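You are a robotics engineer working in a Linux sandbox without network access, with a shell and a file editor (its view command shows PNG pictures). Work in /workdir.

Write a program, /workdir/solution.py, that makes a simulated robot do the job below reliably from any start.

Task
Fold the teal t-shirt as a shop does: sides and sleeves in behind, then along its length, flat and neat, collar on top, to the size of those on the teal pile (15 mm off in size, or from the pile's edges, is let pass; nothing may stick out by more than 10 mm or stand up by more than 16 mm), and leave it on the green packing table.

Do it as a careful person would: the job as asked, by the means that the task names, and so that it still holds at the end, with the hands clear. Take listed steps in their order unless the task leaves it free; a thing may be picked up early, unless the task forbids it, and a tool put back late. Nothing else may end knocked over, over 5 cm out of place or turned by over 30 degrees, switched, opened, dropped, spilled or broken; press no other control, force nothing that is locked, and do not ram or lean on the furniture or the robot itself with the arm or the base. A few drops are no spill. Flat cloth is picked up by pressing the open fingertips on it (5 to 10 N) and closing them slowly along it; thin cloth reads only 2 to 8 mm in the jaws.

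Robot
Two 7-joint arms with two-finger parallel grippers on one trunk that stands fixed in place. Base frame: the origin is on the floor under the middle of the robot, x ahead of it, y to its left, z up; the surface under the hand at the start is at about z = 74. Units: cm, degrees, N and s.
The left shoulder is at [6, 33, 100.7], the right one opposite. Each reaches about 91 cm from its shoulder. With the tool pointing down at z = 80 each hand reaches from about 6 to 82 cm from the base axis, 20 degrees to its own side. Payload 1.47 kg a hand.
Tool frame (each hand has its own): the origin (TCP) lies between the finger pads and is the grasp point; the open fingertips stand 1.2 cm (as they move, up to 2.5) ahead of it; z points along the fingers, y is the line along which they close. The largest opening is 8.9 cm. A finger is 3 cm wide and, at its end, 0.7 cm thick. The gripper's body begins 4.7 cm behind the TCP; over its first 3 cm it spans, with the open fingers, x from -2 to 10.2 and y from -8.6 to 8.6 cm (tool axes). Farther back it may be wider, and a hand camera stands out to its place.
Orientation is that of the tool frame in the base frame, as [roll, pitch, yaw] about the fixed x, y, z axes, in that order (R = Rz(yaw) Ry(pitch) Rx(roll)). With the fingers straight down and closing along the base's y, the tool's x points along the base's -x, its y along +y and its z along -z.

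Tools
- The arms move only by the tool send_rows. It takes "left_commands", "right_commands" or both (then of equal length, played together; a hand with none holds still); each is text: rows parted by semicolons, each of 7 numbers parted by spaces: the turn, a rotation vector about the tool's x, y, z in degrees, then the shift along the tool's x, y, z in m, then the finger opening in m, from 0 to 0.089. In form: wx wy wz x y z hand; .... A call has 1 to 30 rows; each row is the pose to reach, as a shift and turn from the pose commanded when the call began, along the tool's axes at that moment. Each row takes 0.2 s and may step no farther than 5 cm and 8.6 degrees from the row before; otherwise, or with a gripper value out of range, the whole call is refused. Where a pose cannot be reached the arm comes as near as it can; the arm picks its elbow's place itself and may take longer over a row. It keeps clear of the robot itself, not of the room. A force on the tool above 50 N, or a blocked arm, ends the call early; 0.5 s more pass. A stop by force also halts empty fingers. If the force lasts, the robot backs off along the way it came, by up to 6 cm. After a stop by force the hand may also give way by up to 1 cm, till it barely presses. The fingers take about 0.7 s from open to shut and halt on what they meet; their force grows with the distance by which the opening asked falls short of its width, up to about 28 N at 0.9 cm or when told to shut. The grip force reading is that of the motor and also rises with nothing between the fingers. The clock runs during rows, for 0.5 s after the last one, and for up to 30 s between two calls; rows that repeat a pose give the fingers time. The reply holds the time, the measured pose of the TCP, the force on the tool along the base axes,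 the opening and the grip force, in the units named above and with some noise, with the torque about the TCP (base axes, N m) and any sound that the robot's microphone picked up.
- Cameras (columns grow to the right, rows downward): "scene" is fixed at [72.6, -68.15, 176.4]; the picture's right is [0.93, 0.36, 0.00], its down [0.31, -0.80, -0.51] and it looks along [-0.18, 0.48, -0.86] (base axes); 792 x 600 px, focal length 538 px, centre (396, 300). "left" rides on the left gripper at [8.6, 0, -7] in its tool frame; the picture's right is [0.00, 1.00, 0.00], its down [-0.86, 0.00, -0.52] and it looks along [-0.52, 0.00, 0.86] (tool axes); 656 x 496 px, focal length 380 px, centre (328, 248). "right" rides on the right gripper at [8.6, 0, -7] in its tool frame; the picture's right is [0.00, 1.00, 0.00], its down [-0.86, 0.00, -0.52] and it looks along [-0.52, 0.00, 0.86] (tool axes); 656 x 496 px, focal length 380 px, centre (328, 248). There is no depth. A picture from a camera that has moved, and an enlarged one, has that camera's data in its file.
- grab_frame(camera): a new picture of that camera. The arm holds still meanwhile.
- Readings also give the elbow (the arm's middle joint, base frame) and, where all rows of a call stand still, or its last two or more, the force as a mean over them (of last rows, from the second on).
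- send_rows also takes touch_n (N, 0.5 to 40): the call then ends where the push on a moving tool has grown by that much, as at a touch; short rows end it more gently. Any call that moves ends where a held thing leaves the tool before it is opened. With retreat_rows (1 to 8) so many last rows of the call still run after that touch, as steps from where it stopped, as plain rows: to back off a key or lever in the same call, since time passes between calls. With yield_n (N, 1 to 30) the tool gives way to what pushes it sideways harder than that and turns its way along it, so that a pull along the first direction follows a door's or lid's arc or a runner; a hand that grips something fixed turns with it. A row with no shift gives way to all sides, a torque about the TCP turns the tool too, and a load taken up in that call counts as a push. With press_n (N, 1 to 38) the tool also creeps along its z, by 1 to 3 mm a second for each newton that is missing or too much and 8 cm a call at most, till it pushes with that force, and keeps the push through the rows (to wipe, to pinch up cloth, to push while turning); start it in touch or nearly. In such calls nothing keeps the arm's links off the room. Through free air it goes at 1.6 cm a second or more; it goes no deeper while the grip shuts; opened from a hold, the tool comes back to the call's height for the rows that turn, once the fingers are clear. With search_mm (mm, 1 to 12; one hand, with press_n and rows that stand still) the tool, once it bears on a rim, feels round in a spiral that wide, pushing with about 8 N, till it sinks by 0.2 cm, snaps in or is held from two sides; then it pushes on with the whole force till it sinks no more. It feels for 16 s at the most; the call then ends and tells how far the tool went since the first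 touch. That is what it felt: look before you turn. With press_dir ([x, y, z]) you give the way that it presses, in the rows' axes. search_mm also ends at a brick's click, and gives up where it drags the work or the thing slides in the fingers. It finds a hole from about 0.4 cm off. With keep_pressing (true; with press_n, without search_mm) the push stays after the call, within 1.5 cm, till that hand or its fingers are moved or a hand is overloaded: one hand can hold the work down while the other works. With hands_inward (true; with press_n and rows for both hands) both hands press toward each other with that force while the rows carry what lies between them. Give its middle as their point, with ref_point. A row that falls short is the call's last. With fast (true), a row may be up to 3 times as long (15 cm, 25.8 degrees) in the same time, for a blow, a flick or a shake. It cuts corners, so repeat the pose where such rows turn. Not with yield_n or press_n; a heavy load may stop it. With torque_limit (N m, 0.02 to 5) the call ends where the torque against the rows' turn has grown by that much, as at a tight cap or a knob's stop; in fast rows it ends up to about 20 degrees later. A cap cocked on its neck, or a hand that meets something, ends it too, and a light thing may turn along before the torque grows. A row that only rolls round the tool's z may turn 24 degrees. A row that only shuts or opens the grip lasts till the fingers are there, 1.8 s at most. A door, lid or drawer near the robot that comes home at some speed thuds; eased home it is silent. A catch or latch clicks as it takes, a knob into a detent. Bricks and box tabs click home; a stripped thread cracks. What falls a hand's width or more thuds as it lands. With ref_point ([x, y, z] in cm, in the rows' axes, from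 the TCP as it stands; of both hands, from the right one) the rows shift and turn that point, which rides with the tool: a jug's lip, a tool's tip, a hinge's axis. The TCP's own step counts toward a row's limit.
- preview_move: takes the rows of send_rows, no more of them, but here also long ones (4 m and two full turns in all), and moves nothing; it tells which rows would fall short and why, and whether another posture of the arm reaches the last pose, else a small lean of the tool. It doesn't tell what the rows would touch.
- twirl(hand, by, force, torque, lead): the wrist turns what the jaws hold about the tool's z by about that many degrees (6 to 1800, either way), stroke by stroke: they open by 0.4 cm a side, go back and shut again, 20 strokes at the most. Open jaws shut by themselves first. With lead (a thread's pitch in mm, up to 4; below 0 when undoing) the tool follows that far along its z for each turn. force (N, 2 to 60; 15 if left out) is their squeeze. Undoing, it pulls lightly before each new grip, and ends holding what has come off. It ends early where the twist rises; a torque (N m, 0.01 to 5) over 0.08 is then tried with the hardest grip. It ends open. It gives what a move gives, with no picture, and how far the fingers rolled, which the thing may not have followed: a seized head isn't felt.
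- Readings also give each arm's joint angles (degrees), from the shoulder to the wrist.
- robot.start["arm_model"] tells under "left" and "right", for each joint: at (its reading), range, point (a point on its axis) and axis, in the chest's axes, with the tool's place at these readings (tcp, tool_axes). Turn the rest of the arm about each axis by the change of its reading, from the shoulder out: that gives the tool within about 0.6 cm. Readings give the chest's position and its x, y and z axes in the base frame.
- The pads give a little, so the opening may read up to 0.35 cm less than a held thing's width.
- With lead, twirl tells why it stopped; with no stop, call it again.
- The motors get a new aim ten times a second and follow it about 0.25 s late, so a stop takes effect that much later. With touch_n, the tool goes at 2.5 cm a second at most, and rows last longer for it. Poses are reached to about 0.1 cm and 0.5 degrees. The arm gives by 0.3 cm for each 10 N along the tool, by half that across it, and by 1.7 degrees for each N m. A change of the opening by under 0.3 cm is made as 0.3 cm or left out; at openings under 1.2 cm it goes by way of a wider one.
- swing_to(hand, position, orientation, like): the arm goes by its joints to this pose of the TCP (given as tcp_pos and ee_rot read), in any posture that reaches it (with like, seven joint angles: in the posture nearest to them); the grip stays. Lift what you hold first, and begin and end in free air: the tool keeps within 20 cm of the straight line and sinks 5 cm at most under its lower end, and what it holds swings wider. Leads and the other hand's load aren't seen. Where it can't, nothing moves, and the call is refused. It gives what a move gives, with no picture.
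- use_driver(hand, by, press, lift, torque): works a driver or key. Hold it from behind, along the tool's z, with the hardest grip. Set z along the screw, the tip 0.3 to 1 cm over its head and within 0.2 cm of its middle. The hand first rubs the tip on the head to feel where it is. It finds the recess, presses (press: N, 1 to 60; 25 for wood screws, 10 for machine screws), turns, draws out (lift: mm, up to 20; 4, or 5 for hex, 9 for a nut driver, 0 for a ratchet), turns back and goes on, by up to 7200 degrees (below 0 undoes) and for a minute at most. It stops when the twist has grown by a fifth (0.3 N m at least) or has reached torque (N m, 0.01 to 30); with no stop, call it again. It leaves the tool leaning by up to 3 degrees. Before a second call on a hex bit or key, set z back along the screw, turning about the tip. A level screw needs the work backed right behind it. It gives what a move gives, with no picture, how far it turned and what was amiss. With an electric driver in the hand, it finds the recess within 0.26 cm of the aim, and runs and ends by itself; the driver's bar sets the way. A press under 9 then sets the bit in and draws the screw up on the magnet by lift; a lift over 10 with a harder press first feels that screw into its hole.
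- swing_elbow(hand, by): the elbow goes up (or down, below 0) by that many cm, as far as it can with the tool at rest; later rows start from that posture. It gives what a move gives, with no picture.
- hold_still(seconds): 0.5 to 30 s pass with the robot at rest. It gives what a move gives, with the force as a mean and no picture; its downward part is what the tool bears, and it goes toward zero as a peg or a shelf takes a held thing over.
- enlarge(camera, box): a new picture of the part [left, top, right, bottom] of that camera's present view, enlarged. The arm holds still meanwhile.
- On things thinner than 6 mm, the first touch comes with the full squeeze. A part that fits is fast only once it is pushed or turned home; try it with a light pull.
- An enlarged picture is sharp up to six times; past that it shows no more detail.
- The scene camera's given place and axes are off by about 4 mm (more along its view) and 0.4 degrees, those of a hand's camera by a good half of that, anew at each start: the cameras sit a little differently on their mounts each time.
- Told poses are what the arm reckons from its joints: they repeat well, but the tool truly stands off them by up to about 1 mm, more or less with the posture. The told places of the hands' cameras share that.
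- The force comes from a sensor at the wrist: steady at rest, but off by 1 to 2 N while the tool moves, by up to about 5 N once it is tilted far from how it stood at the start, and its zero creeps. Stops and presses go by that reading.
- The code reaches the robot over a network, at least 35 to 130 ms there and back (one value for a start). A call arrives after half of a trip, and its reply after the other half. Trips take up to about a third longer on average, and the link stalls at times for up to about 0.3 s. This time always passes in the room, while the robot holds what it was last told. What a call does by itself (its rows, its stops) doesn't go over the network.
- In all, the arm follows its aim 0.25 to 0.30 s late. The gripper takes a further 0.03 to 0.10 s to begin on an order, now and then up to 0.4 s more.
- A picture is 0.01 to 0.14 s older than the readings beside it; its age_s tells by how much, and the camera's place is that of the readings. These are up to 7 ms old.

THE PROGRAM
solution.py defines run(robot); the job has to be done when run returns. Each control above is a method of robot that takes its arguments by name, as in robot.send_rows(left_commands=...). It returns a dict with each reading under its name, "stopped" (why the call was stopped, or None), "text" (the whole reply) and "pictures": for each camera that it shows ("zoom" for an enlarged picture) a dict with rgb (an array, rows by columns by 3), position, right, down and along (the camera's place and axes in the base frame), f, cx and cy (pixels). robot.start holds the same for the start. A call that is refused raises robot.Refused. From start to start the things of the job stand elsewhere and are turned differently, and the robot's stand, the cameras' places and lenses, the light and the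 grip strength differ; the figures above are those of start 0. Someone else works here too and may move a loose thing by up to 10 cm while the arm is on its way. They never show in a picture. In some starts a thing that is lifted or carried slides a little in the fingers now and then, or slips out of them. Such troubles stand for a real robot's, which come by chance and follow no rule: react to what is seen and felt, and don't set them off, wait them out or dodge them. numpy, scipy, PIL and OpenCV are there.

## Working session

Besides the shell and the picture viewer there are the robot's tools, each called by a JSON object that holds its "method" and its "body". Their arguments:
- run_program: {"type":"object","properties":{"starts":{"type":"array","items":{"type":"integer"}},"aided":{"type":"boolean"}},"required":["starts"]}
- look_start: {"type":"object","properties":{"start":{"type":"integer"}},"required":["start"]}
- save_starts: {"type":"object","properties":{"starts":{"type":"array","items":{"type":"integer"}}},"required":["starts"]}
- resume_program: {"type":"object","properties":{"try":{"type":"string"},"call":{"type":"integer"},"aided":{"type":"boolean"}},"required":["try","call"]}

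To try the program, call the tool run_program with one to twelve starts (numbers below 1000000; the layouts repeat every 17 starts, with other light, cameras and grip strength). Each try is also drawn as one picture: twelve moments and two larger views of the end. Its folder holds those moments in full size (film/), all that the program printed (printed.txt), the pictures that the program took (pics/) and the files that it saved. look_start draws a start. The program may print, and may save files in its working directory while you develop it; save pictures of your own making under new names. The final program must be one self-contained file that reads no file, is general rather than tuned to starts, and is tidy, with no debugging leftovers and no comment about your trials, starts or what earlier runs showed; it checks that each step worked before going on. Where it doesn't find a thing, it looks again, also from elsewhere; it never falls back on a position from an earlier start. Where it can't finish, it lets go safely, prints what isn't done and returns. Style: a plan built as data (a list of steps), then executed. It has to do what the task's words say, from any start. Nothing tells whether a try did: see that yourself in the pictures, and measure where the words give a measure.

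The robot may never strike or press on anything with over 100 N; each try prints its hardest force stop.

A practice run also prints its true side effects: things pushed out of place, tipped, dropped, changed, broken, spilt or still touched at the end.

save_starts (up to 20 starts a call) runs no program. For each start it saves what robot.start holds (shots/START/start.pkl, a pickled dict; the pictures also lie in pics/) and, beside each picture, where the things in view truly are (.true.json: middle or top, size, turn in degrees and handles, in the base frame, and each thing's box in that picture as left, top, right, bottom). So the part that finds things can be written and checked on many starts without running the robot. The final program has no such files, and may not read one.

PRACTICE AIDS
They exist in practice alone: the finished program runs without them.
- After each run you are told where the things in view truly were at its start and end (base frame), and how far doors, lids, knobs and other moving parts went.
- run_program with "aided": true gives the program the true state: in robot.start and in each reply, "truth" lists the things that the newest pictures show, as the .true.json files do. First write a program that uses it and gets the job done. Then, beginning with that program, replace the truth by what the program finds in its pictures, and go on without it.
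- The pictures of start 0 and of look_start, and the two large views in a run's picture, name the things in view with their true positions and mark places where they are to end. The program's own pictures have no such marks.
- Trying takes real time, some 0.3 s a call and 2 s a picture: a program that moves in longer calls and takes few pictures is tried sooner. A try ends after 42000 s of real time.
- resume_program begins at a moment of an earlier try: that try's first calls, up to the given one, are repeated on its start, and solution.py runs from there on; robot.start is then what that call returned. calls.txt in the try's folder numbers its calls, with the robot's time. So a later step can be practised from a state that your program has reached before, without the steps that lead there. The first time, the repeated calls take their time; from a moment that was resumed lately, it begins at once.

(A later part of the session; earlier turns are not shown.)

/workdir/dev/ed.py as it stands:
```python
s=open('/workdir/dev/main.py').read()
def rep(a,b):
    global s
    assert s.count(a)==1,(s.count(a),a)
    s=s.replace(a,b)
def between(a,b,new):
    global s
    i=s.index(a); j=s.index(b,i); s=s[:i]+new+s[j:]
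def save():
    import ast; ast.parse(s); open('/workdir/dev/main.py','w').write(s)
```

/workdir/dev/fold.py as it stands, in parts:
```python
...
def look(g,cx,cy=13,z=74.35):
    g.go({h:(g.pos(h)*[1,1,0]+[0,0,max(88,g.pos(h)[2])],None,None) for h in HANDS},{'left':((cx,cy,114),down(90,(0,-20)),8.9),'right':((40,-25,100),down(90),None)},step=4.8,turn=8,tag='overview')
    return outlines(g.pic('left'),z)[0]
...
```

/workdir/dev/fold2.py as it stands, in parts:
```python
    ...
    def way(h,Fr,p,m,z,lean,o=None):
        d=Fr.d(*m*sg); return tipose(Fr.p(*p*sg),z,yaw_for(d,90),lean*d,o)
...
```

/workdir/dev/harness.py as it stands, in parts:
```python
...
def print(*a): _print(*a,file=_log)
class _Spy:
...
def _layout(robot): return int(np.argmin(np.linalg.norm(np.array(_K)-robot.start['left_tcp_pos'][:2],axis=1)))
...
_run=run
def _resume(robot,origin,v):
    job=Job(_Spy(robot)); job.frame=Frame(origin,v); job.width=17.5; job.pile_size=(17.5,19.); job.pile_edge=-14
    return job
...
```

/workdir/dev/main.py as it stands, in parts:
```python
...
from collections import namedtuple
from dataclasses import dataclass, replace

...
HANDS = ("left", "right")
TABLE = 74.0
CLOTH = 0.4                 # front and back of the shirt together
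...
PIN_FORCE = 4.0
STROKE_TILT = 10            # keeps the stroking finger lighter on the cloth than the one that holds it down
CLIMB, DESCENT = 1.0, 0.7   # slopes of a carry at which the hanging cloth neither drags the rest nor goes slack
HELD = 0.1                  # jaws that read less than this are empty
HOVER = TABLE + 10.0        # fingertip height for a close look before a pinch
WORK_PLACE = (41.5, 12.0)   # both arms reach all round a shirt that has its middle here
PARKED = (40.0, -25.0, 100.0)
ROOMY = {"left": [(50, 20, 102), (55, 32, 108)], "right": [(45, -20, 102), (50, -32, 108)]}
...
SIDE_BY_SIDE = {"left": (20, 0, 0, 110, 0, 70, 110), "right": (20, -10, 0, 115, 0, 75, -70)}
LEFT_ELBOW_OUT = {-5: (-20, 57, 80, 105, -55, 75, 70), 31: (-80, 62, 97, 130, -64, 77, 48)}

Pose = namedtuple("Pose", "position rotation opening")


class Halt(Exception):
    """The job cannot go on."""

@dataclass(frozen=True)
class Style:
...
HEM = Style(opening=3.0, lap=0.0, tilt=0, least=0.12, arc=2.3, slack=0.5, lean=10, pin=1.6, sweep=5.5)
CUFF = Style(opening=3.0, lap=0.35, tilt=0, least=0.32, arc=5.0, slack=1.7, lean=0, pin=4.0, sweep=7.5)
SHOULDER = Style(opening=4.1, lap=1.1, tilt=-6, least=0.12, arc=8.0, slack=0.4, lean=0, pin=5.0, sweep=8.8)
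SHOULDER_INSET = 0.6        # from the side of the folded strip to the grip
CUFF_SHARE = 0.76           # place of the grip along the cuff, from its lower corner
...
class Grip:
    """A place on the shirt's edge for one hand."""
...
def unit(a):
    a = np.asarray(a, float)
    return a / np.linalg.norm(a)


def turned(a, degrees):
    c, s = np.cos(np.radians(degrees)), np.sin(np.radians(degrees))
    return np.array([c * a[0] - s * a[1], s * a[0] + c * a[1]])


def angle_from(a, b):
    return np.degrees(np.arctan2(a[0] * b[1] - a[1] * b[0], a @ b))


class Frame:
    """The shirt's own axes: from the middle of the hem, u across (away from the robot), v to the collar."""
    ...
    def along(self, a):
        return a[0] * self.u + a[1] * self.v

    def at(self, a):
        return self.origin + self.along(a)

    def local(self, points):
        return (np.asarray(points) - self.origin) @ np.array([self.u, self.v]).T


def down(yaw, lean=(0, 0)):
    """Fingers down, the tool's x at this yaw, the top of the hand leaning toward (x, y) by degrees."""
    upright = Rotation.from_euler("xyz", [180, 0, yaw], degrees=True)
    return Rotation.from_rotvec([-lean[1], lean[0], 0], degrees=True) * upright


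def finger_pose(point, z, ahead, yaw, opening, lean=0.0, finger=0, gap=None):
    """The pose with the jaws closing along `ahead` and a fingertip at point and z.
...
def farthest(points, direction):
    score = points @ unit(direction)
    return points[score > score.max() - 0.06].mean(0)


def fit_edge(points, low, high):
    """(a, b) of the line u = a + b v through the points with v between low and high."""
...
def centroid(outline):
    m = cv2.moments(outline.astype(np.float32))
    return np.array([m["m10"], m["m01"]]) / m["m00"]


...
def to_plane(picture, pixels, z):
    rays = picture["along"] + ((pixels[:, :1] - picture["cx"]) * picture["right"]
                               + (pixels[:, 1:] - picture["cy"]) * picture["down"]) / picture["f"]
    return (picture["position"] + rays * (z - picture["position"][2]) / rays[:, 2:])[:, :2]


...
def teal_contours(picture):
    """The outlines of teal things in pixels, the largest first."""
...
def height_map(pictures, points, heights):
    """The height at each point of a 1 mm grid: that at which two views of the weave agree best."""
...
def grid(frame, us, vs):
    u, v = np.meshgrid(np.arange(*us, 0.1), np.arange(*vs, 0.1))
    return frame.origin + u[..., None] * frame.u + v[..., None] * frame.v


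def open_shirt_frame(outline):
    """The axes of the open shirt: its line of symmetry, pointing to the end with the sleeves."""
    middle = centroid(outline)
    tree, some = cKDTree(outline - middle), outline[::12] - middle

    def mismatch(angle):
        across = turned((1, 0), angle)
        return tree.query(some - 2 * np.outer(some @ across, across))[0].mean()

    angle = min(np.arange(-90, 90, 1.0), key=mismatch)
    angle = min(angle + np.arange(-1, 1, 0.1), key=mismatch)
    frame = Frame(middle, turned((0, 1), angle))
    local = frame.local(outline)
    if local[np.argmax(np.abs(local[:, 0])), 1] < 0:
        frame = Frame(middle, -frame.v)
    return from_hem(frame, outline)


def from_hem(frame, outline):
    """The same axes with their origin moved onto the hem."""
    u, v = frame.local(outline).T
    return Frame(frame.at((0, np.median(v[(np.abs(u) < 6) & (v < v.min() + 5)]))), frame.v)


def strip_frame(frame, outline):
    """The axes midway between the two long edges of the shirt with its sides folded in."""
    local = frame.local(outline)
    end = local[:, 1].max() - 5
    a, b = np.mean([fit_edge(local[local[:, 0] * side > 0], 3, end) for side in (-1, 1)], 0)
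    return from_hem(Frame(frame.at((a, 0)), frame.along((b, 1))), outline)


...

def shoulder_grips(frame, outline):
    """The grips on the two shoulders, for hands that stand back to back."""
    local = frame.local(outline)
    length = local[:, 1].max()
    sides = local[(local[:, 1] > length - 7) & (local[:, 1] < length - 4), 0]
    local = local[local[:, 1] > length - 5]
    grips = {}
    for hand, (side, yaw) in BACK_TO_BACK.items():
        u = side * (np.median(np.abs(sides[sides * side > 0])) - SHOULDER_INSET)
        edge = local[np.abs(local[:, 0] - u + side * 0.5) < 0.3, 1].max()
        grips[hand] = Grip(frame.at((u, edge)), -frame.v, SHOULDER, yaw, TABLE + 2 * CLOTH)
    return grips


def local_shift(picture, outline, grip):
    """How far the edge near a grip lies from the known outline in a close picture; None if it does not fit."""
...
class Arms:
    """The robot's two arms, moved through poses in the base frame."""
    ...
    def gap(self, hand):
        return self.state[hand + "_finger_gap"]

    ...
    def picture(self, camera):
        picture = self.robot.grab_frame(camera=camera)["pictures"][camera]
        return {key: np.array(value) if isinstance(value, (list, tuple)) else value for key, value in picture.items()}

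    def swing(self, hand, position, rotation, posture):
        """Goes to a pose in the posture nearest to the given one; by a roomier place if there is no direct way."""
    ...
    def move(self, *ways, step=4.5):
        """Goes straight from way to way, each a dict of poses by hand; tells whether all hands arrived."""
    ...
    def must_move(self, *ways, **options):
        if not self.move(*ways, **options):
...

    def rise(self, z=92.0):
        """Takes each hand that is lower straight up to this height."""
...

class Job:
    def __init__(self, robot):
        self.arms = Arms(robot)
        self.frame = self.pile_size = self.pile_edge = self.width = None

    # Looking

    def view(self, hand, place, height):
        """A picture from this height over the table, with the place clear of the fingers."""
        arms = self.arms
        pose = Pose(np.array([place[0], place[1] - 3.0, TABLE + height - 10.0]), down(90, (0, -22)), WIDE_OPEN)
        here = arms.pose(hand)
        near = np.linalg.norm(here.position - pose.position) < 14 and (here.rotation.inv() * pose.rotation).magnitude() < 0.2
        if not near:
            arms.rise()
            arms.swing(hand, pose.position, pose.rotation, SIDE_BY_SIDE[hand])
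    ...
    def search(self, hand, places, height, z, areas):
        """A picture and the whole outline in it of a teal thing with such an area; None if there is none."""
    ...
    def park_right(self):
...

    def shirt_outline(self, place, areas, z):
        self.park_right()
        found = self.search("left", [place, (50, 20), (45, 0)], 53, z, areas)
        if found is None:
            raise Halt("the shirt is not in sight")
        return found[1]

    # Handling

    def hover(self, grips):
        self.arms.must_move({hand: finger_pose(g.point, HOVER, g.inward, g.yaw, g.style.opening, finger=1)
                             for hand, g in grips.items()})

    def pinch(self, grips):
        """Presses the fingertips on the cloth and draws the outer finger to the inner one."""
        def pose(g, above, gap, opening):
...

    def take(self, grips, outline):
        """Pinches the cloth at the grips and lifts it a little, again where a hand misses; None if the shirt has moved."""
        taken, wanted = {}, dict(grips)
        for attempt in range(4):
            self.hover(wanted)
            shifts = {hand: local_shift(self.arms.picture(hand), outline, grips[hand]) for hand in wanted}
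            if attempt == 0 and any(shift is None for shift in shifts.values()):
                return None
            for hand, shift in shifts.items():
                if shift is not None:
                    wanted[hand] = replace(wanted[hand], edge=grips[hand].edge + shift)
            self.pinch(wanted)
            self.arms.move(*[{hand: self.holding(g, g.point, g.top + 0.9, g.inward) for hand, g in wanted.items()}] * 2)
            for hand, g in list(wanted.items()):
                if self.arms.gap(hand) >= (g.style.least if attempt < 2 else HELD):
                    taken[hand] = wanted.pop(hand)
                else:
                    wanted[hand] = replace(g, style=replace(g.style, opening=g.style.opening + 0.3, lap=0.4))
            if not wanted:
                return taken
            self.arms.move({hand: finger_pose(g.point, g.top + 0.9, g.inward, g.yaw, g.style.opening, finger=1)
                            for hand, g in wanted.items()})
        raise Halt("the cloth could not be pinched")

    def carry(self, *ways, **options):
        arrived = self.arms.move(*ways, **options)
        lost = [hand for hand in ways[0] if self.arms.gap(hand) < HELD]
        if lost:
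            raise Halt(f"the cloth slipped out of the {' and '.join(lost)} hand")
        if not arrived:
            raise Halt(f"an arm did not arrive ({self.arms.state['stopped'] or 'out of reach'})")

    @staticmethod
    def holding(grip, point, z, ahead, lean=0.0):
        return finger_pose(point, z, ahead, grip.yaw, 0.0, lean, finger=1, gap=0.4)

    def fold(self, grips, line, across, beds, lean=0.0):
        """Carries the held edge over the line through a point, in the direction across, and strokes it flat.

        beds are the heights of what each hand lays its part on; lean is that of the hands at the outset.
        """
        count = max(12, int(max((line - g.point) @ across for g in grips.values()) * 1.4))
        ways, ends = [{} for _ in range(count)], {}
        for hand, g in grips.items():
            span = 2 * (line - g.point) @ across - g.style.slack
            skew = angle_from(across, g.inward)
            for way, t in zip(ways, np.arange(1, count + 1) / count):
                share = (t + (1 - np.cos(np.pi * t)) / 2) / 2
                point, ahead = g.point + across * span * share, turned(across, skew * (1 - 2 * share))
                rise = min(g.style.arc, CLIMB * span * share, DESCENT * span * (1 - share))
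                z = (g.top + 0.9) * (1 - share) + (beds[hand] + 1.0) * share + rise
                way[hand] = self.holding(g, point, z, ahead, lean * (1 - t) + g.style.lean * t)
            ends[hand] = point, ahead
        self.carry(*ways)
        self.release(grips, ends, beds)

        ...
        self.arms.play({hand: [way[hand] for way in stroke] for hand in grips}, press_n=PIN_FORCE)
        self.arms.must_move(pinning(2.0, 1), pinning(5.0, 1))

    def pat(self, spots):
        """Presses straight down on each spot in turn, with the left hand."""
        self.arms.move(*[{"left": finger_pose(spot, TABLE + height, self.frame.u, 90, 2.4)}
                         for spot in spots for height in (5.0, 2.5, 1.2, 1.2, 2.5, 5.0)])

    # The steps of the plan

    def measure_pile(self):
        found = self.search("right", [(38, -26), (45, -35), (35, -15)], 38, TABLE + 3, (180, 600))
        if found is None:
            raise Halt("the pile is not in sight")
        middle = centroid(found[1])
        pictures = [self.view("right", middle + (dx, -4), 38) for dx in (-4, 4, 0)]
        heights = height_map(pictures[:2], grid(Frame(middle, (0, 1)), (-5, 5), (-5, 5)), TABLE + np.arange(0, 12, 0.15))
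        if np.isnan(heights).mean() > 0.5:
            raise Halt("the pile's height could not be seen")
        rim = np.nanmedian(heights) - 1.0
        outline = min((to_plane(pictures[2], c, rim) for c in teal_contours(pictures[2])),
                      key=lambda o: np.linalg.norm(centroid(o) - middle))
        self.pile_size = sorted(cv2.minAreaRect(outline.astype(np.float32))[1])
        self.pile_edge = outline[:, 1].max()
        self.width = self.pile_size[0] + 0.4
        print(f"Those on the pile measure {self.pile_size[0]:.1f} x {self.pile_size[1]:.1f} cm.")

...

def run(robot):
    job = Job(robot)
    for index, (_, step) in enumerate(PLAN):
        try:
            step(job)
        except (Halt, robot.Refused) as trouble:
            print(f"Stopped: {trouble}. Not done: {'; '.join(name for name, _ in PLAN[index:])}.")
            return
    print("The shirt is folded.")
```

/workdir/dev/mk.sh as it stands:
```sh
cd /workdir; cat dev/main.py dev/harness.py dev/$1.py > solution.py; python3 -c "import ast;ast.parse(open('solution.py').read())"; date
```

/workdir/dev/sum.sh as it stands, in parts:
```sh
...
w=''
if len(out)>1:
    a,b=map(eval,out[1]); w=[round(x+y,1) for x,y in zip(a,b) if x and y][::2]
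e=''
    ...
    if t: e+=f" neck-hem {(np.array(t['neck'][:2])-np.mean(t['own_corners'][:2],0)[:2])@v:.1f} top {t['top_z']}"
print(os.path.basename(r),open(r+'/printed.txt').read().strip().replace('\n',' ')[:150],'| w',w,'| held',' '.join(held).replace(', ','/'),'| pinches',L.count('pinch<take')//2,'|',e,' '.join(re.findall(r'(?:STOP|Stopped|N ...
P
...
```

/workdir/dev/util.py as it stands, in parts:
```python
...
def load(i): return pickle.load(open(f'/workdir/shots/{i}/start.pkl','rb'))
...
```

View /workdir/pics/strip.png

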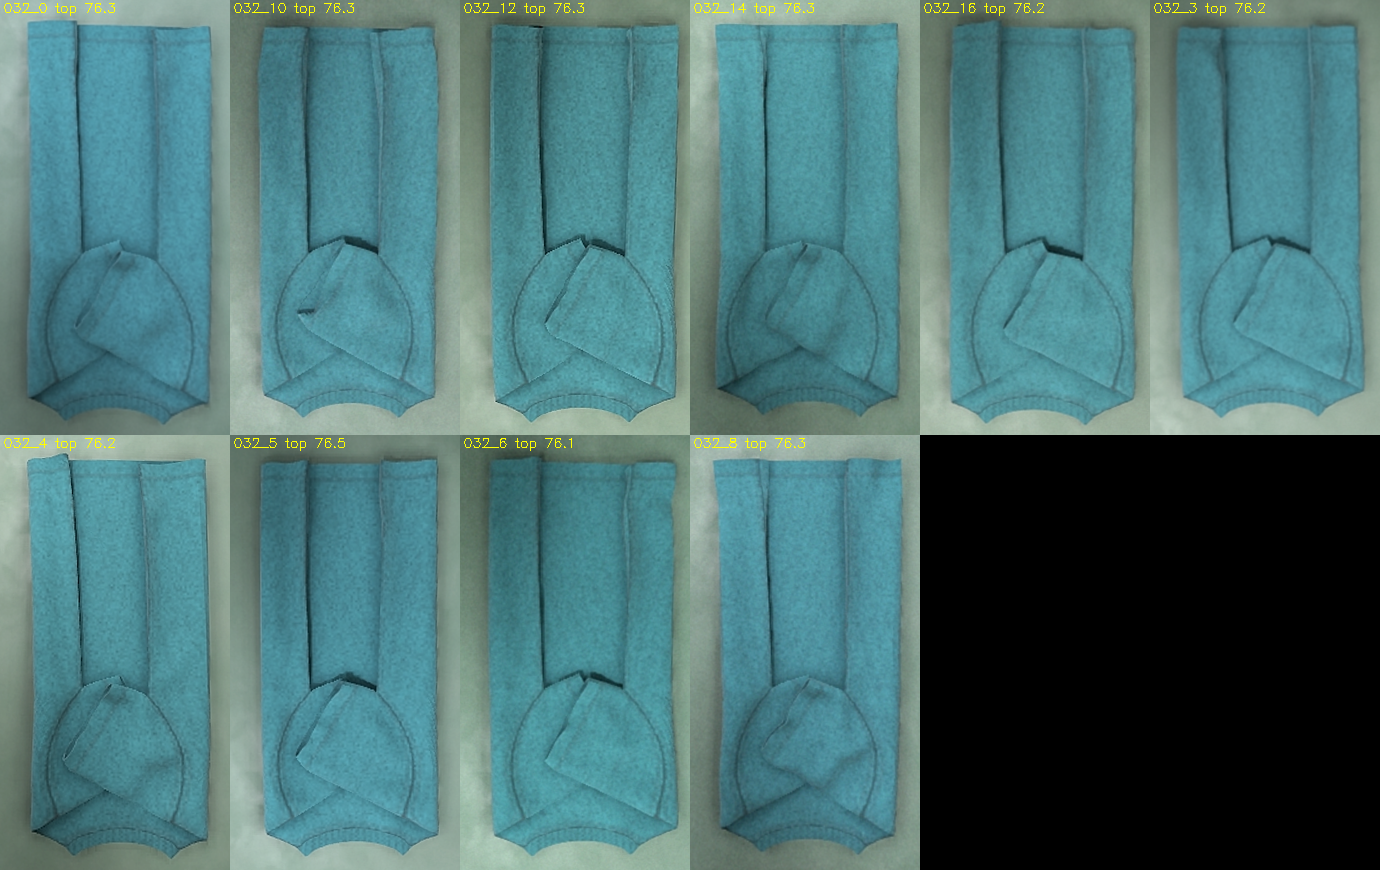

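View /workdir/pics/pre.png

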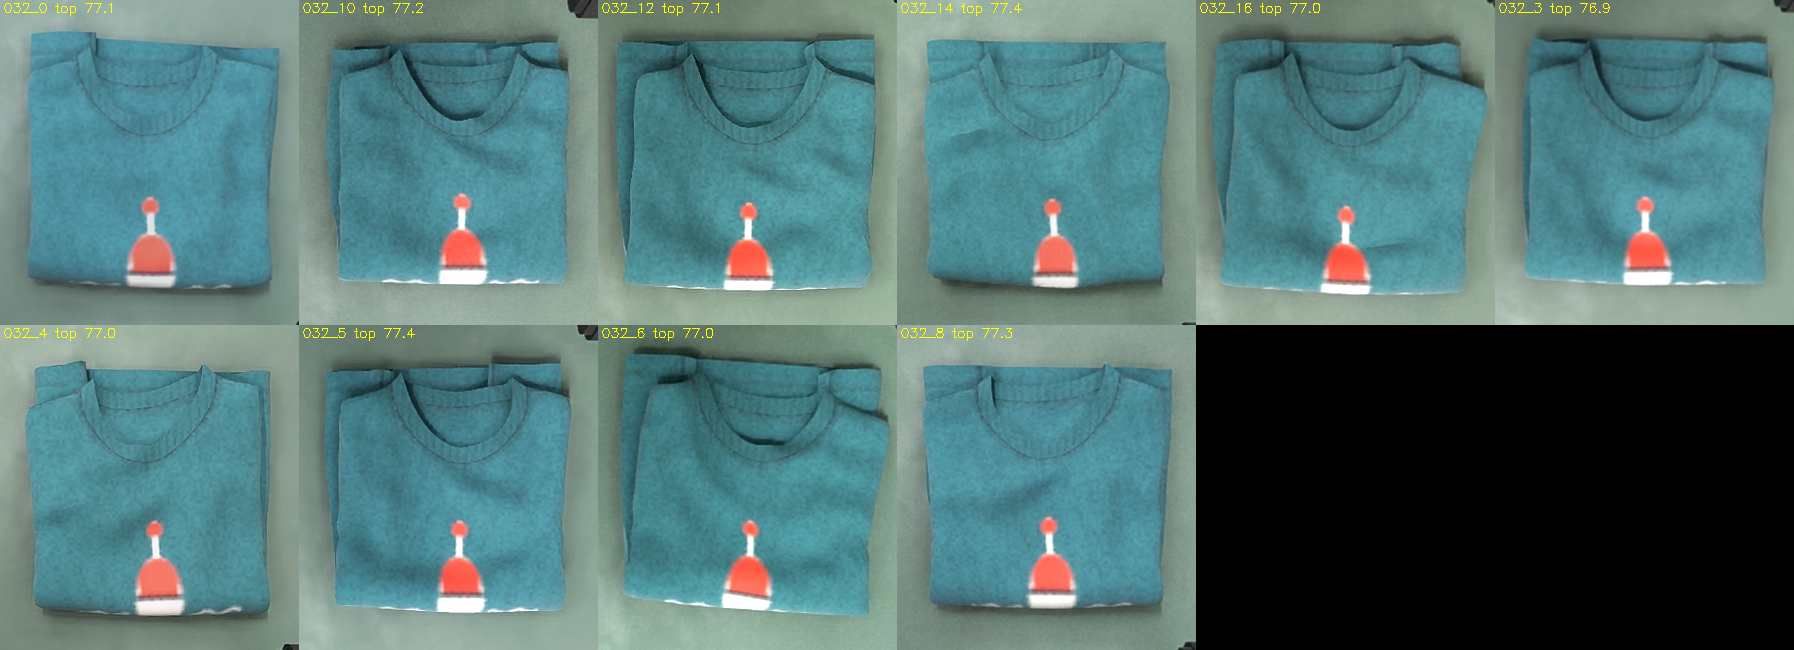

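```bash
cd /workdir; cat > dev/lat.py <<'E'
import sys,re,glob,pickle,numpy as np
sys.path[:0]=['/workdir/dev']; import main as S
for r in sorted(glob.glob('/workdir/runs/'+sys.argv[1])):
    L=open(r+'/log.txt').read()
    def last(tag):
        m=list(re.finditer(tag+r' t=.*\n\s+l (\[.*?\]).*\n\s+r (\[.*?\])',L))[-1]; return np.array([eval(m[1]),eval(m[2])])[:,:2]
    a,b=last('take<fold_length'),last('carry<fold')
    sh=re.findall(r'shift \[(.*?)\]',L)[-2:]
    ps,o,v,t0=pickle.load(open(r+'/survey_strip.pkl','rb')); ps,o2,v2,t=pickle.load(open(r+'/survey_pre.pkl','rb'))
    c=np.array(t0['corners'])[:,:2]; F=S.Frame(o2,v2); lc=F.local(c); lc=lc[np.lexsort((lc[:,0],lc[:,1]>15))]
    lp=F.local(np.array(t['corners'])[:,:2]); lp=lp[np.lexsort((lp[:,0],lp[:,1]>10))]
    print(r[-11:],'N+' if v2[1]>0 else 'N-','grip u',F.local(a)[:,0].round(1),'end u',F.local(b)[:,0].round(1),'shift',sh,'\n     strip corners u',lc[:,0].round(1),'neck u',F.local(t0['neck'][:2])[0].round(1),'->',F.local(t['neck'][:2])[0].round(1),'packet corners',lp.round(1).tolist())
E
python3 dev/lat.py '032_*'; python3 dev/show.py end '032_*'
```

```text
/032_start0 N- grip u [ 8.2 -8.7] end u [ 8.2 -8.6] shift ['-0.1  -0.44', ' 0.07 -0.36'] 
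     strip corners u [-9.3  8.7 -9.1  8.3] neck u -0.4 -> -0.3 packet corners [[-9.2, -0.4], [9.7, 0.8], [-9.5, 18.4], [8.9, 18.5]]
032_start10 N+ grip u [ 8.2 -7.8] end u [ 8.3 -7.8] shift ['0.25 0.29', '0.18 0.48'] 
     strip corners u [-8.2  8.9 -8.   9.1] neck u 0.7 -> 0.9 packet corners [[-9.0, 0.4], [8.7, -0.1], [-8.2, 18.2], [9.1, 18.8]]
032_start12 N+ grip u [ 8.1 -8.8] end u [ 8.3 -8.6] shift ['-0.48  0.1 ', '-0.32  0.07'] 
     strip corners u [-9.5  8.8 -9.   9. ] neck u -0.5 -> -0.0 packet corners [[-10.3, 0.2], [9.6, 0.0], [-9.8, 18.2], [8.8, 18.9]]
032_start14 N- grip u [ 8.2 -8.7] end u [ 8.1 -8.5] shift ['-0.19 -0.22', ' 0.19 -0.33'] 
     strip corners u [-9.5  8.7 -9.5  8.7] neck u 0.2 -> 0.1 packet corners [[-9.6, -0.5], [9.0, -0.3], [-8.9, 17.9], [8.4, 18.0]]
032_start16 N+ grip u [ 8.3 -9.1] end u [ 8.6 -8.9] shift ['-0.26 -0.15', '-0.43  0.12'] 
     strip corners u [-9.3  8.8 -9.3  8.8] neck u -0.8 -> -0.2 packet corners [[-10.2, 0.2], [8.7, 0.4], [-9.7, 18.3], [8.7, 19.1]]
/032_start3 N+ grip u [ 8.5 -8.6] end u [ 8.5 -8.5] shift ['-0.08  0.18', '-0.05  0.35'] 
     strip corners u [-8.8  9.2 -9.   9.2] neck u -0.3 -> 0.2 packet corners [[-8.7, -0.3], [9.6, 0.2], [-9.3, 18.2], [9.2, 18.7]]
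/032_start4 N- grip u [ 8.  -8.3] end u [ 8.  -8.3] shift ['0.11 0.08', ' 0.41 -0.06'] 
     strip corners u [-8.7  8.8 -8.4  8.5] neck u 0.3 -> 0.0 packet corners [[-8.7, 0.5], [9.4, 0.8], [-8.4, 18.4], [8.9, 19.1]]
/032_start5 N+ grip u [ 8.1 -7.7] end u [ 8.4 -7.6] shift ['0.13 0.12', ' 0.3  -0.01'] 
     strip corners u [-8.5  8.9 -8.   9. ] neck u 0.8 -> 0.8 packet corners [[-9.4, 0.4], [8.7, -0.3], [-8.5, 17.8], [8.8, 18.6]]
/032_start6 N+ grip u [ 8.4 -9.1] end u [ 8.6 -8.9] shift ['-0.34 -0.11', '-0.56 -0.18'] 
     strip corners u [-9.5  9.1 -9.1  9.2] neck u -0.4 -> 0.7 packet corners [[-9.6, -0.9], [10.3, 0.3], [-9.9, 17.3], [8.5, 18.7]]
/032_start8 N- grip u [ 7.9 -8.6] end u [ 8.  -8.5] shift ['-0.11 -0.49', '-0.02 -0.45'] 
     strip corners u [-9.6  9.  -8.7  8.3] neck u 0.0 -> 0.0 packet corners [[-9.7, 0.1], [9.9, 0.4], [-9.0, 18.5], [8.3, 18.5]]
```

View /workdir/pics/end.png

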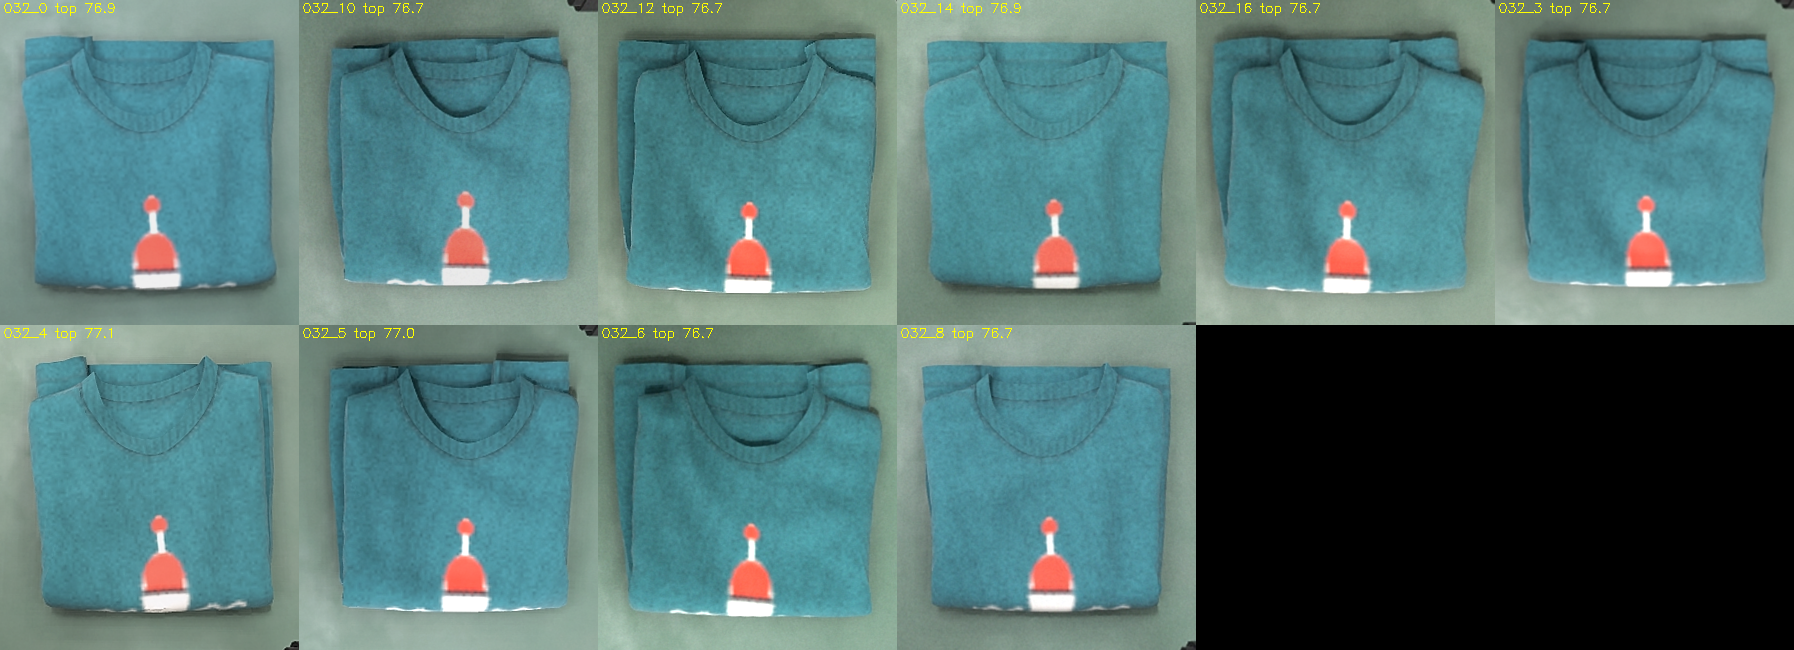

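```bash
cd /workdir; python3 - <<'E'
import sys,pickle,glob,json,numpy as np,cv2
sys.path[:0]=['/workdir/dev']; import main as S
for i,r in enumerate(sorted(glob.glob('runs/032_*'))):
    ps,o,v,t=pickle.load(open(r+'/survey_end.pkl','rb'))
    if i==0: print(t)
    F=S.Frame(o,v); out=[]
    for p in ps:
        ol=min((S.to_plane(p,c,75.0) for c in S.teal_contours(p)),key=lambda q:np.linalg.norm(S.centroid(q)-F.at((0,9))))
        L=F.local(ol); w=[round(float(np.ptp(L[np.abs(L[:,1]-vv)<.3,0])),1) for vv in (1.5,5,10,15)]
        out.append((w,np.round(np.ptp(L,axis=0),1).tolist()))
    c=F.local(np.array(t['corners'])[:,:2])
    print(r[-7:],t.get('size'),'true corner span',np.ptp(c,axis=0).round(1),out[0],out[1][1],open(r+'/log.txt').read().split('measure ')[1][:11])
E
grep -h -A12 '"folded teal' start0/pics/000_scene.true.json 2>/dev/null | head -30; ls shots/0/pics | head
```

```text
{'name': 'teal t-shirt', 'centre': [41.4, 20.6, 75.0], 'corners': [[32.1, 12.6, 74.9], [50.3, 12.3, 75.2], [51.3, 30.4, 75.0], [32.2, 31.5, 74.7]], 'top_z': 76.9, 'own_corners': [[36.7, 31.2, 75.3], [45.8, 30.2, 75.3], [37.9, 22.7, 74.5], [44.6, 21.9, 75.0]], 'lies_open': 0.3, 'neck': [41.2, 28.9, 74.6]}
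_start0 None true corner span [19.1 18.9] ([19.4, 19.5, 18.7, 18.2], [19.8, 19.6]) [19.9, 19.6] 17.5 x 19.0
start10 None true corner span [18.5 19.1] ([18.0, 18.9, 18.7, 17.9], [19.0, 19.2]) [18.8, 19.2] 17.4 x 18.8
start12 None true corner span [19.8 19.1] ([20.1, 20.2, 20.0, 19.0], [20.2, 19.8]) [20.3, 19.8] 17.5 x 19.0
start14 None true corner span [18.7 18.5] ([18.6, 19.1, 18.3, 17.8], [19.1, 19.3]) [19.2, 19.3] 17.4 x 18.9
start16 None true corner span [19.3 19. ] ([19.1, 21.3, 20.2, 18.8], [21.3, 19.9]) [21.0, 19.9] 17.4 x 18.8
_start3 None true corner span [18.5 18.9] ([19.0, 19.8, 19.1, 18.3], [19.9, 19.2]) [19.8, 19.2] 17.5 x 18.9
_start4 None true corner span [18.2 18.2] ([18.3, 19.0, 18.4, 17.8], [19.1, 19.7]) [19.4, 19.8] 17.4 x 18.9
_start5 None true corner span [18.5 19. ] ([18.6, 19.4, 18.5, 17.8], [19.4, 19.5]) [19.3, 19.5] 17.5 x 19.0
_start6 None true corner span [20.  18.9] ([20.0, 20.9, 19.9, 19.0], [20.9, 19.9]) [21.0, 20.0] 17.5 x 18.8
_start8 None true corner span [19.6 18.6] ([19.2, 19.3, 18.5, 17.8], [19.3, 19.1]) [19.6, 19.1] 17.5 x 19.0
000_left.json
000_left.png
000_left.true.json
000_right.json
000_right.png
000_right.true.json
000_scene.json
000_scene.png
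000_scene.true.json
```

```bash
cd /workdir; cp dev/main.py dev/main_v4.py; cat > /tmp/p4.py <<'E'
import sys; sys.path.insert(0,'/workdir/dev')
import ed
from ed import rep,between,save
rep('''WORK_PLACE =''','''SIZE_LEEWAY, EDGE_LEEWAY, HEIGHT_LEEWAY = 1.5, 1.0, 1.6
SPREAD = 0.35               # the sides are folded this much narrower, since they spread when pressed
CREEP = 1.0                 # angle by which the upper half creeps round as it is laid down
ATTEMPTS = 4
WORK_PLACE =''')
rep('''Pose = namedtuple("Pose", "position rotation opening")
''','''Pose = namedtuple("Pose", "position rotation opening")
Step = namedtuple("Step", "name action check")
''')
rep('''@dataclass(frozen=True)''','''class Again(Halt):
    """The step has to begin anew, with a fresh look."""


@dataclass(frozen=True)''')
rep("slack=0.4, lean=0, pin=5.0","slack=0.25, lean=0, pin=5.0")
between("def strip_frame(","def shoulder_grips(",'''def edge_frame(frame, outline, offsets, share):
    """Axes near the given ones, set by straight sides that lie at these u for this share of the length."""
    for _ in range(2):
        frame = from_hem(Frame(centroid(outline), frame.v), outline)
        local = frame.local(outline)
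        lines = [fit_edge(local[local[:, 0] * u > 0], 3, share * local[:, 1].max()) for u in offsets]
        a, b = np.mean(lines, 0)
        frame = from_hem(Frame(frame.at((a - np.mean(offsets), 0)), frame.along((b, 1))), outline)
    return frame


def packet_frame(frame, outline):
    """The axes of the folded shirt, along the sides of the smallest box round it."""
    middle, _, angle = cv2.minAreaRect(outline.astype(np.float32))
    v = max((turned((1, 0), angle + turn) for turn in range(0, 360, 90)), key=lambda axis: axis @ frame.v)
    return from_hem(Frame(middle, v), outline)


def measures(frame, outline):
    """The width and length of the folded shirt, and how far anything sticks out of that."""
    u, v = frame.local(outline).T
    body = (v > 2) & (v < v.max() - 3)
    near, far = np.median(u[body & (u < 0)]), np.median(u[body & (u > 0)])
    length = np.percentile(v[(u > near + 1) & (u < far - 1) & (v > v.max() / 2)], 75)
    return far - near, length, max(near - u.min(), u.max() - far, -v.min(), v.max() - length)


def hem_side(local):
    """The place on the shirt's side just above the hem's corner at u > 0."""
    corner = farthest(local, (1, -1))
    a, b = fit_edge(local[local[:, 0] > corner[0] - 2], corner[1] + 1, corner[1] + 6)
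    return np.array([a + b * (corner[1] + 2), corner[1] + 2])


def cuff_side(local):
    """The place on the cuff at u > 0, and the way from there into the sleeve."""
    tip = farthest(local, (1, 0.3))
    sleeve = local[local[:, 0] > 0.77 * tip[0]]
    low = farthest(sleeve, (0.26, -1))
    if tip[1] - low[1] < 3:
        return tip, np.array([-1.0, 0.0])
    inward = turned(unit(tip - low), 90)
    cuff = sleeve[np.linalg.norm(sleeve - low - CUFF_SHARE * (tip - low), axis=1).argsort()[:40]].mean(0)
    return cuff, inward


def side_grips(frame, outline, side, line):
    """The grips by the hem's corner and on the cuff of the near (-1) or far (1) side, if they lie beyond this u."""
    flip = np.array([side, 1.0])
    local = frame.local(outline) * flip
    parts = [(hem_side(local), np.array([-1.0, 0.0]), HEM), (*cuff_side(local[local[:, 1] > 10]), CUFF)]
    grips = [Grip(frame.at(edge * flip), frame.along(inward * flip), style, 90, TABLE + CLOTH) for edge, inward, style in parts]
    hands = HANDS if frame.v[1] < 0 else HANDS[::-1]
    return {hand: g for hand, g in zip(hands, grips) if frame.local(g.point)[0] * side > line + 0.7}


''')
between("class Job:","    # Looking",'''class Job:
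    def __init__(self, robot):
        self.arms = Arms(robot)
        self.pile_size = self.pile_edge = None
        self.frame = self.half_hem = self.half_width = self.length = None
        self.bumps = []

''')
between("    def shirt_outline(","    # Handling",'''    def shirt_outline(self, place, least, z):
        self.park_right()
        found = self.search("left", [place, (50, 20), (45, 0)], 53, z, (least, 2200))
        if found is None:
            raise Halt("the shirt is not in sight")
        return found[1]

    def find_sides(self, offsets, share):
        """The outline of the partly folded shirt, with the axes set anew by its straight sides."""
        outline = self.shirt_outline(self.frame.at((2, self.length / 2)), 480, TABLE + 0.5)
        self.frame = edge_frame(self.frame, outline, offsets, share)
        return outline

    def find_by_far_side(self):
        return self.find_sides([self.half_hem], 0.45)

    def find_by_near_fold(self):
        return self.find_sides([-self.half_width], 0.85)

    def find_strip(self):
        return self.find_sides([-self.half_width, self.half_width], 0.87)

    def find_packet(self):
        outline = self.shirt_outline(self.frame.at((0, self.length / 4)), 220, TABLE + 1.4)
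        self.frame = packet_frame(self.frame, outline)
        return outline

''')
between("    def take(self","    @staticmethod",'''    def take(self, grips, outline):
        """Pinches the cloth at the grips and lifts it a little, again where a hand misses."""
        taken, wanted = {}, dict(grips)
        for attempt in range(4):
            self.hover(wanted)
            shifts = {hand: local_shift(self.arms.picture(hand), outline, grips[hand]) for hand in wanted}
            if any(shift is None for shift in shifts.values()):
                raise Again("the shirt does not lie as it was seen")
            if attempt == 0:
                self.frame = Frame(self.frame.origin + np.mean(list(shifts.values()), 0), self.frame.v)
            wanted = {hand: replace(g, edge=grips[hand].edge + shifts[hand]) for hand, g in wanted.items()}
            self.pinch(wanted)
            self.arms.move(*[{hand: self.holding(g, g.point, g.top + 0.9, g.inward) for hand, g in wanted.items()}] * 2)
            for hand, g in list(wanted.items()):
                if self.arms.gap(hand) >= (g.style.least if attempt < 2 else HELD):
                    taken[hand] = wanted.pop(hand)
                else:
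                    wanted[hand] = replace(g, style=replace(g.style, opening=g.style.opening + 0.3))
            if not wanted:
                return taken
            self.arms.move({hand: finger_pose(g.point, g.top + 0.9, g.inward, g.yaw, g.style.opening, finger=1)
                            for hand, g in wanted.items()})
        raise Again("the cloth could not be pinched")

    def carry(self, grips, ways, **options):
        """Moves with the cloth in the jaws. If a hand loses it on the way, the other takes its part back."""
        if self.arms.move(*ways, **options):
            return
        if all(self.arms.gap(hand) >= HELD for hand in grips):
            raise Halt(f"an arm did not arrive ({self.arms.state['stopped'] or 'out of reach'})")
        hand = next(iter(grips))
        passed = np.argmin([np.linalg.norm(way[hand].position - self.arms.pose(hand).position) for way in ways])
        if passed > 0.7 * len(ways):
            self.arms.must_move(*ways[passed:], **options)
            return
        self.arms.move(*ways[passed::-1], {hand: self.holding(g, g.point, g.top + 0.9, g.inward) for hand, g in grips.items()})
        raise Again("the cloth slipped out of a hand")

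''')
rep('''        self.carry(*ways)
''','''        self.carry(grips, ways)
''')
between("    # The steps of the plan","    def measure_pile",'''    def let_go(self):
        """Sets down whatever is held, opens the jaws and takes the hands up."""
        arms = self.arms
        shut = {hand: arms.pose(hand) for hand in HANDS if arms.opening[hand] == 0}
        low = {hand: pose._replace(position=np.array([*pose.position[:2], min(pose.position[2], TABLE + 5.0)]))
               for hand, pose in shut.items()}
        if low:
            arms.move(low)
            arms.move(*[{hand: arms.pose(hand)._replace(opening=4.0) for hand in low}] * 3)
        arms.rise()

    # The steps of the plan

''')
between("        self.width = self.pile_size[0] + 0.4","def run(robot)",'''        self.half_width = (self.pile_size[0] - SPREAD) / 2

    def check_pile(self):
        width, length = self.pile_size
        if width < 12 or length > 2 * width:
            raise Again("what was measured is not the shape of a folded shirt")
        print(f"Those on the pile measure {width:.1f} x {length:.1f} cm.")

    def take_side(self, outline, side):
        grips = side_grips(self.frame, outline, side, self.half_width)
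        if list(grips) == ["right"]:
            self.arms.swing("left", ROOMY["left"][1], down(90), SIDE_BY_SIDE["left"])
        return grips and self.take(grips, outline)

    def draw_to_work_place(self, grips):
        """Draws the open shirt toward the robot by its near side, square and clear of the pile."""
        frame, half = self.frame, self.length / 2
        middle, sign = frame.at((0, half)), np.sign(frame.v[1])
        pull = max(middle[0] - WORK_PLACE[0], 2.0)
        y = max(WORK_PLACE[1] + sign * 0.75, self.pile_edge + half + (4.5 if sign > 0 else 2.5))
        y = np.clip(y, middle[1] - 0.4 * pull, middle[1] + 0.4 * pull)
        self.frame = goal = Frame((middle[0] - pull, y - sign * half), (0, sign))
        turn = angle_from(frame.v, goal.v)
        grips = {hand: replace(g, edge=goal.at(frame.local(g.edge)), inward=turned(g.inward, turn)) for hand, g in grips.items()}
        self.carry(grips, [{hand: self.holding(g, g.point, g.top + 0.9, g.inward, DRAW_LEAN) for hand, g in grips.items()}], step=1.5)
        return grips

    def fold_near_side(self):
        if self.frame is None:
            outline = self.shirt_outline((48, 12), 900, TABLE + 0.35)
            self.frame = open_shirt_frame(outline)
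            local = self.frame.local(outline)
            self.half_hem, self.length = hem_side(local)[0], local[:, 1].max()
        else:
            outline = self.find_by_far_side()
        grips, lean = self.take_side(outline, -1), 0
        if len(grips) == 2:
            grips, lean = self.draw_to_work_place(grips), DRAW_LEAN
        if grips:
            self.fold(grips, self.frame.at((-self.half_width, 0)), self.frame.u, dict.fromkeys(grips, TABLE + CLOTH), lean)

    def check_near_side(self):
        outline = self.find_by_far_side()
        if side_grips(self.frame, outline, -1, self.half_width):
            raise Again("a part of the near side still lies out")

    def fold_far_side(self):
        grips = self.take_side(self.find_by_near_fold(), 1)
        beds = {hand: TABLE + CLOTH * (1 if self.frame.local(g.edge)[1] < 10 else 2) for hand, g in grips.items()}
        if grips:
            self.fold(grips, self.frame.at((self.half_width, 0)), -self.frame.u, beds)

    def check_far_side(self):
        outline = self.find_by_near_fold()
        if side_grips(self.frame, outline, 1, self.half_width):
            raise Again("a part of the far side still lies out")
        width = measures(self.frame, outline)[0]
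        if abs(width - self.pile_size[0]) > 2 * SIZE_LEEWAY:
            raise Halt(f"the shirt has come out {width:.1f} cm wide")

    def fold_length(self):
        outline = self.find_strip()
        length = self.frame.local(outline)[:, 1].max()
        grips = shoulder_grips(self.frame, outline)
        x, y = grips["left"].point
        posture = [np.interp(y, list(LEFT_ELBOW_OUT), joint) for joint in zip(*LEFT_ELBOW_OUT.values())]
        self.arms.swing("left", (x + 4, y, 94), down(0), posture)
        self.arms.must_move({"right": Pose(np.array([*grips["right"].point - (3, 0), 92]), down(180), SHOULDER.opening)})
        grips = self.take(grips, outline)
        self.fold(grips, self.frame.at((0, length / 2)), turned(-self.frame.v, -CREEP), dict.fromkeys(grips, TABLE + 3 * CLOTH))

    def check_length(self):
        outline = self.find_packet()
        share = self.frame.local(outline)[:, 1].max() / self.length
        if share > 0.9:
            raise Again("the shirt still lies at its full length")
        if share > 0.62:
            raise Halt("the collar end does not lie on the hem")

    def pat_flat(self):
        outline = self.find_packet()
        width, length, _ = measures(self.frame, outline)
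        side = np.linspace(2.8, length - 2.6, 4)
        rows = [(1.8 - width / 2, side), (0.0, np.linspace(length - 3.2, 3.5, 3)), (width / 2 - 1.8, side)]
        self.pat([self.frame.at(spot) for spot in self.bumps or [(u, v) for u, vs in rows for v in vs]])

    def check_flat(self):
        outline = self.find_packet()
        width, length, _ = measures(self.frame, outline)
        pictures = [self.view("left", self.frame.at((0, length / 2)) + (dx, -3), 34) for dx in (-4, 4)]
        self.bumps = [self.frame.local(bump) for bump in bumps(pictures, self.frame, width, length)]
        if self.bumps:
            raise Again("a part of the shirt stands up")

    def clear_away(self):
        self.let_go()

    def check_size(self):
        outline = self.find_packet()
        width, length, out = measures(self.frame, outline)
        print(f"The shirt measures {width:.1f} x {length:.1f} cm; it sticks out by {out:.1f} cm at most.")
        if np.abs(np.subtract(sorted((width, length)), self.pile_size)).max() > SIZE_LEEWAY or out > EDGE_LEEWAY:
            raise Halt("the shirt is folded, but not as neatly to size as asked")


PLAN = [
    Step("measure the pile", Job.measure_pile, Job.check_pile),
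    Step("fold in the near side and sleeve", Job.fold_near_side, Job.check_near_side),
    Step("fold in the far side and sleeve", Job.fold_far_side, Job.check_far_side),
    Step("fold the collar end over onto the hem", Job.fold_length, Job.check_length),
    Step("pat it flat", Job.pat_flat, Job.check_flat),
    Step("leave it at the pile's size, with the hands clear", Job.clear_away, Job.check_size),
]


def perform(job, step):
    """Does a step until its check is passed, a few times at most."""
    for remaining in reversed(range(ATTEMPTS)):
        try:
            step.action(job)
            step.check(job)
            return
        except Again as reason:
            if not remaining:
                raise
            print(f"Looking again: {reason}.")
            job.let_go()


''')
ed.s=ed.s[:ed.s.index("def run(robot)")]+'''def run(robot):
    job = Job(robot)
    for index, step in enumerate(PLAN):
        try:
            perform(job, step)
        except (Halt, robot.Refused) as trouble:
            print(f"Stopped: {trouble}. Not done: {'; '.join(step.name for step in PLAN[index:])}.")
            with suppress(Halt, robot.Refused):
                job.let_go()
            return
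    print("The shirt is folded.")
'''
rep("from dataclasses import","from contextlib import suppress\nfrom dataclasses import")
rep("STROKE_TILT =","DRAW_LEAN = 20              # of the hands while they draw the shirt near, to keep the wrists off the arms' limits\nSTROKE_TILT =")
rep('''def open_shirt_frame(''','''def bumps(pictures, frame, width, length):
    """The places where the folded shirt stands up too far above its general level."""
    points = grid(frame, (1.2 - width / 2, width / 2 - 1.2), (1.0, length - 1.5))
    heights = height_map(pictures, points, TABLE + np.arange(0, 6.5, 0.1))
    if np.isnan(heights).mean() > 0.5:
        raise Halt("the shirt's height could not be seen")
    high = (np.nan_to_num(heights) > np.nanmedian(heights) + HEIGHT_LEEWAY - 0.2).astype(np.uint8)
    count, labels = cv2.connectedComponents(cv2.morphologyEx(high, cv2.MORPH_OPEN, np.ones((13, 13), np.uint8)))
    return [points[labels == label].mean(0) for label in range(1, count)]


def open_shirt_frame(''')
save()
E
python3 /tmp/p4.py; python3 - <<'E'
import sys,pickle,glob,json,numpy as np,cv2
sys.path[:0]=['/workdir/dev']; import main as S
for f in sorted(glob.glob('runs/0[23][092]_*/survey_[ep]*.pkl')):
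    ps,o,v,t=pickle.load(open(f,'rb')); F=S.Frame(o,v); p=ps[0]
    ol=min((S.to_plane(p,c,75.4) for c in S.teal_contours(p)),key=lambda q:np.linalg.norm(S.centroid(q)-F.at((0,9))))
    F=S.packet_frame(F,ol); w,l,out=S.measures(F,ol); b=S.bumps(ps,F,w,l)
    if b or t['top_z']>77.5 or 'end' in f and '032' in f: print(f[5:16],f[-7:-4],t['top_z'],np.round([w,l,out],1),[F.local(x).round(1).tolist() for x in b])
E
```

```text
020_start7/ end 77.7 [18.7 19.5  0.3] [[-5.1, 15.8]]
022_start7/ end 77.7 [18.7 19.7  0.3] [[-4.5, 15.0]]
029_start0/ pre 77.7 [17.8 18.4  0.5] []
029_start12 pre 77.6 [19.3 18.   0.7] []
029_start14 pre 77.6 [18.4 18.5  0.9] [[-0.8, 1.3], [-7.4, 15.6]]
029_start15 pre 77.6 [18.3 18.4  0.9] [[-0.6, 1.3], [7.2, 13.6], [7.4, 16.2]]
029_start16 pre 78.1 [19.5 17.7  1. ] [[7.5, 14.1]]
029_start4/ end 77.4 [17.8 18.8  0.5] [[-7.2, 15.6]]
029_start4/ pre 77.9 [17.8 18.4  0.5] [[-6.5, 15.5]]
029_start5/ pre 78.1 [17.8 17.8  1.3] [[-6.3, 14.8], [7.0, 15.1]]
029_start6/ pre 77.7 [19.2 19.   0.5] [[1.2, 1.4], [7.6, 15.3]]
029_start7/ pre 77.3 [18.6 18.9  0.8] [[0.2, 1.3]]
030_start0/ end 77.8 [18.8 18.1  0.7] []
030_start0/ pre 79.2 [19.1 17.7  0.8] [[5.9, 7.2]]
030_start16 end 77.0 [19.5 19.4  0.7] [[1.6, 1.3]]
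032_start0/ end 76.9 [18.3 18.8  0.8] []
032_start10 end 76.7 [18.3 18.6  0.3] []
032_start10 pre 77.2 [18.2 18.3  0.3] [[1.0, 16.3]]
032_start12 end 76.7 [19.3 19.3  0.5] []
032_start14 end 76.9 [17.9 18.6  0.6] []
032_start14 pre 77.4 [18.  18.4  0.5] [[-6.1, 1.3], [-0.3, 1.3]]
032_start16 end 76.7 [19.1 19.2  1.3] []
032_start3/ end 76.7 [18.4 18.7  0.9] []
032_start4/ end 77.1 [18.  18.7  0.6] []
032_start5/ end 77.0 [18.  18.7  1. ] []
032_start5/ pre 77.4 [18.  18.5  0.7] [[-7.4, 16.4]]
032_start6/ end 76.7 [19.2 19.1  0.9] []
032_start8/ end 76.7 [18.1 18.5  0.5] []
```

```bash
cd /workdir; python3 - <<'E'
import sys; sys.path.insert(0,'/workdir/dev')
from ed import rep,save
rep("(1.0, length - 1.5))","(2.2, length - 1.5))")
rep("slack=0.25, lean=0, pin=5.0","slack=0.3, lean=0, pin=5.0")
save()
h=open('dev/harness.py').read().replace("job.width=17.5;","job.half_width=8.55; job.half_hem=15.; job.length=39.7;")
open('dev/harness.py','w').write(h)
s=open('dev/sum.sh').read().replace("out[1])","out[3])").replace("len(out)>1","len(out)>3").replace("(?:STOP|Stopped|NOTE|shift None).*","(?:STOP|Stopped|NOTE|shift None|Looking|The shirt meas).*")
open('dev/sum.sh','w').write(s)
E
cat > dev/e20.py <<'E'
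def run(robot):
    k=_layout(robot); print('layout',k); no=lambda j:None
    PLAN.insert(3,Step('s',_strip,no)); PLAN.insert(6,Step('e',_end,no))
    _run(_Spy(robot))
E
bash dev/mk.sh e20; python3 -m pyflakes dev/main.py 2>&1 | head
```

```text
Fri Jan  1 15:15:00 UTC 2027
python3.13: No module named pyflakes
```

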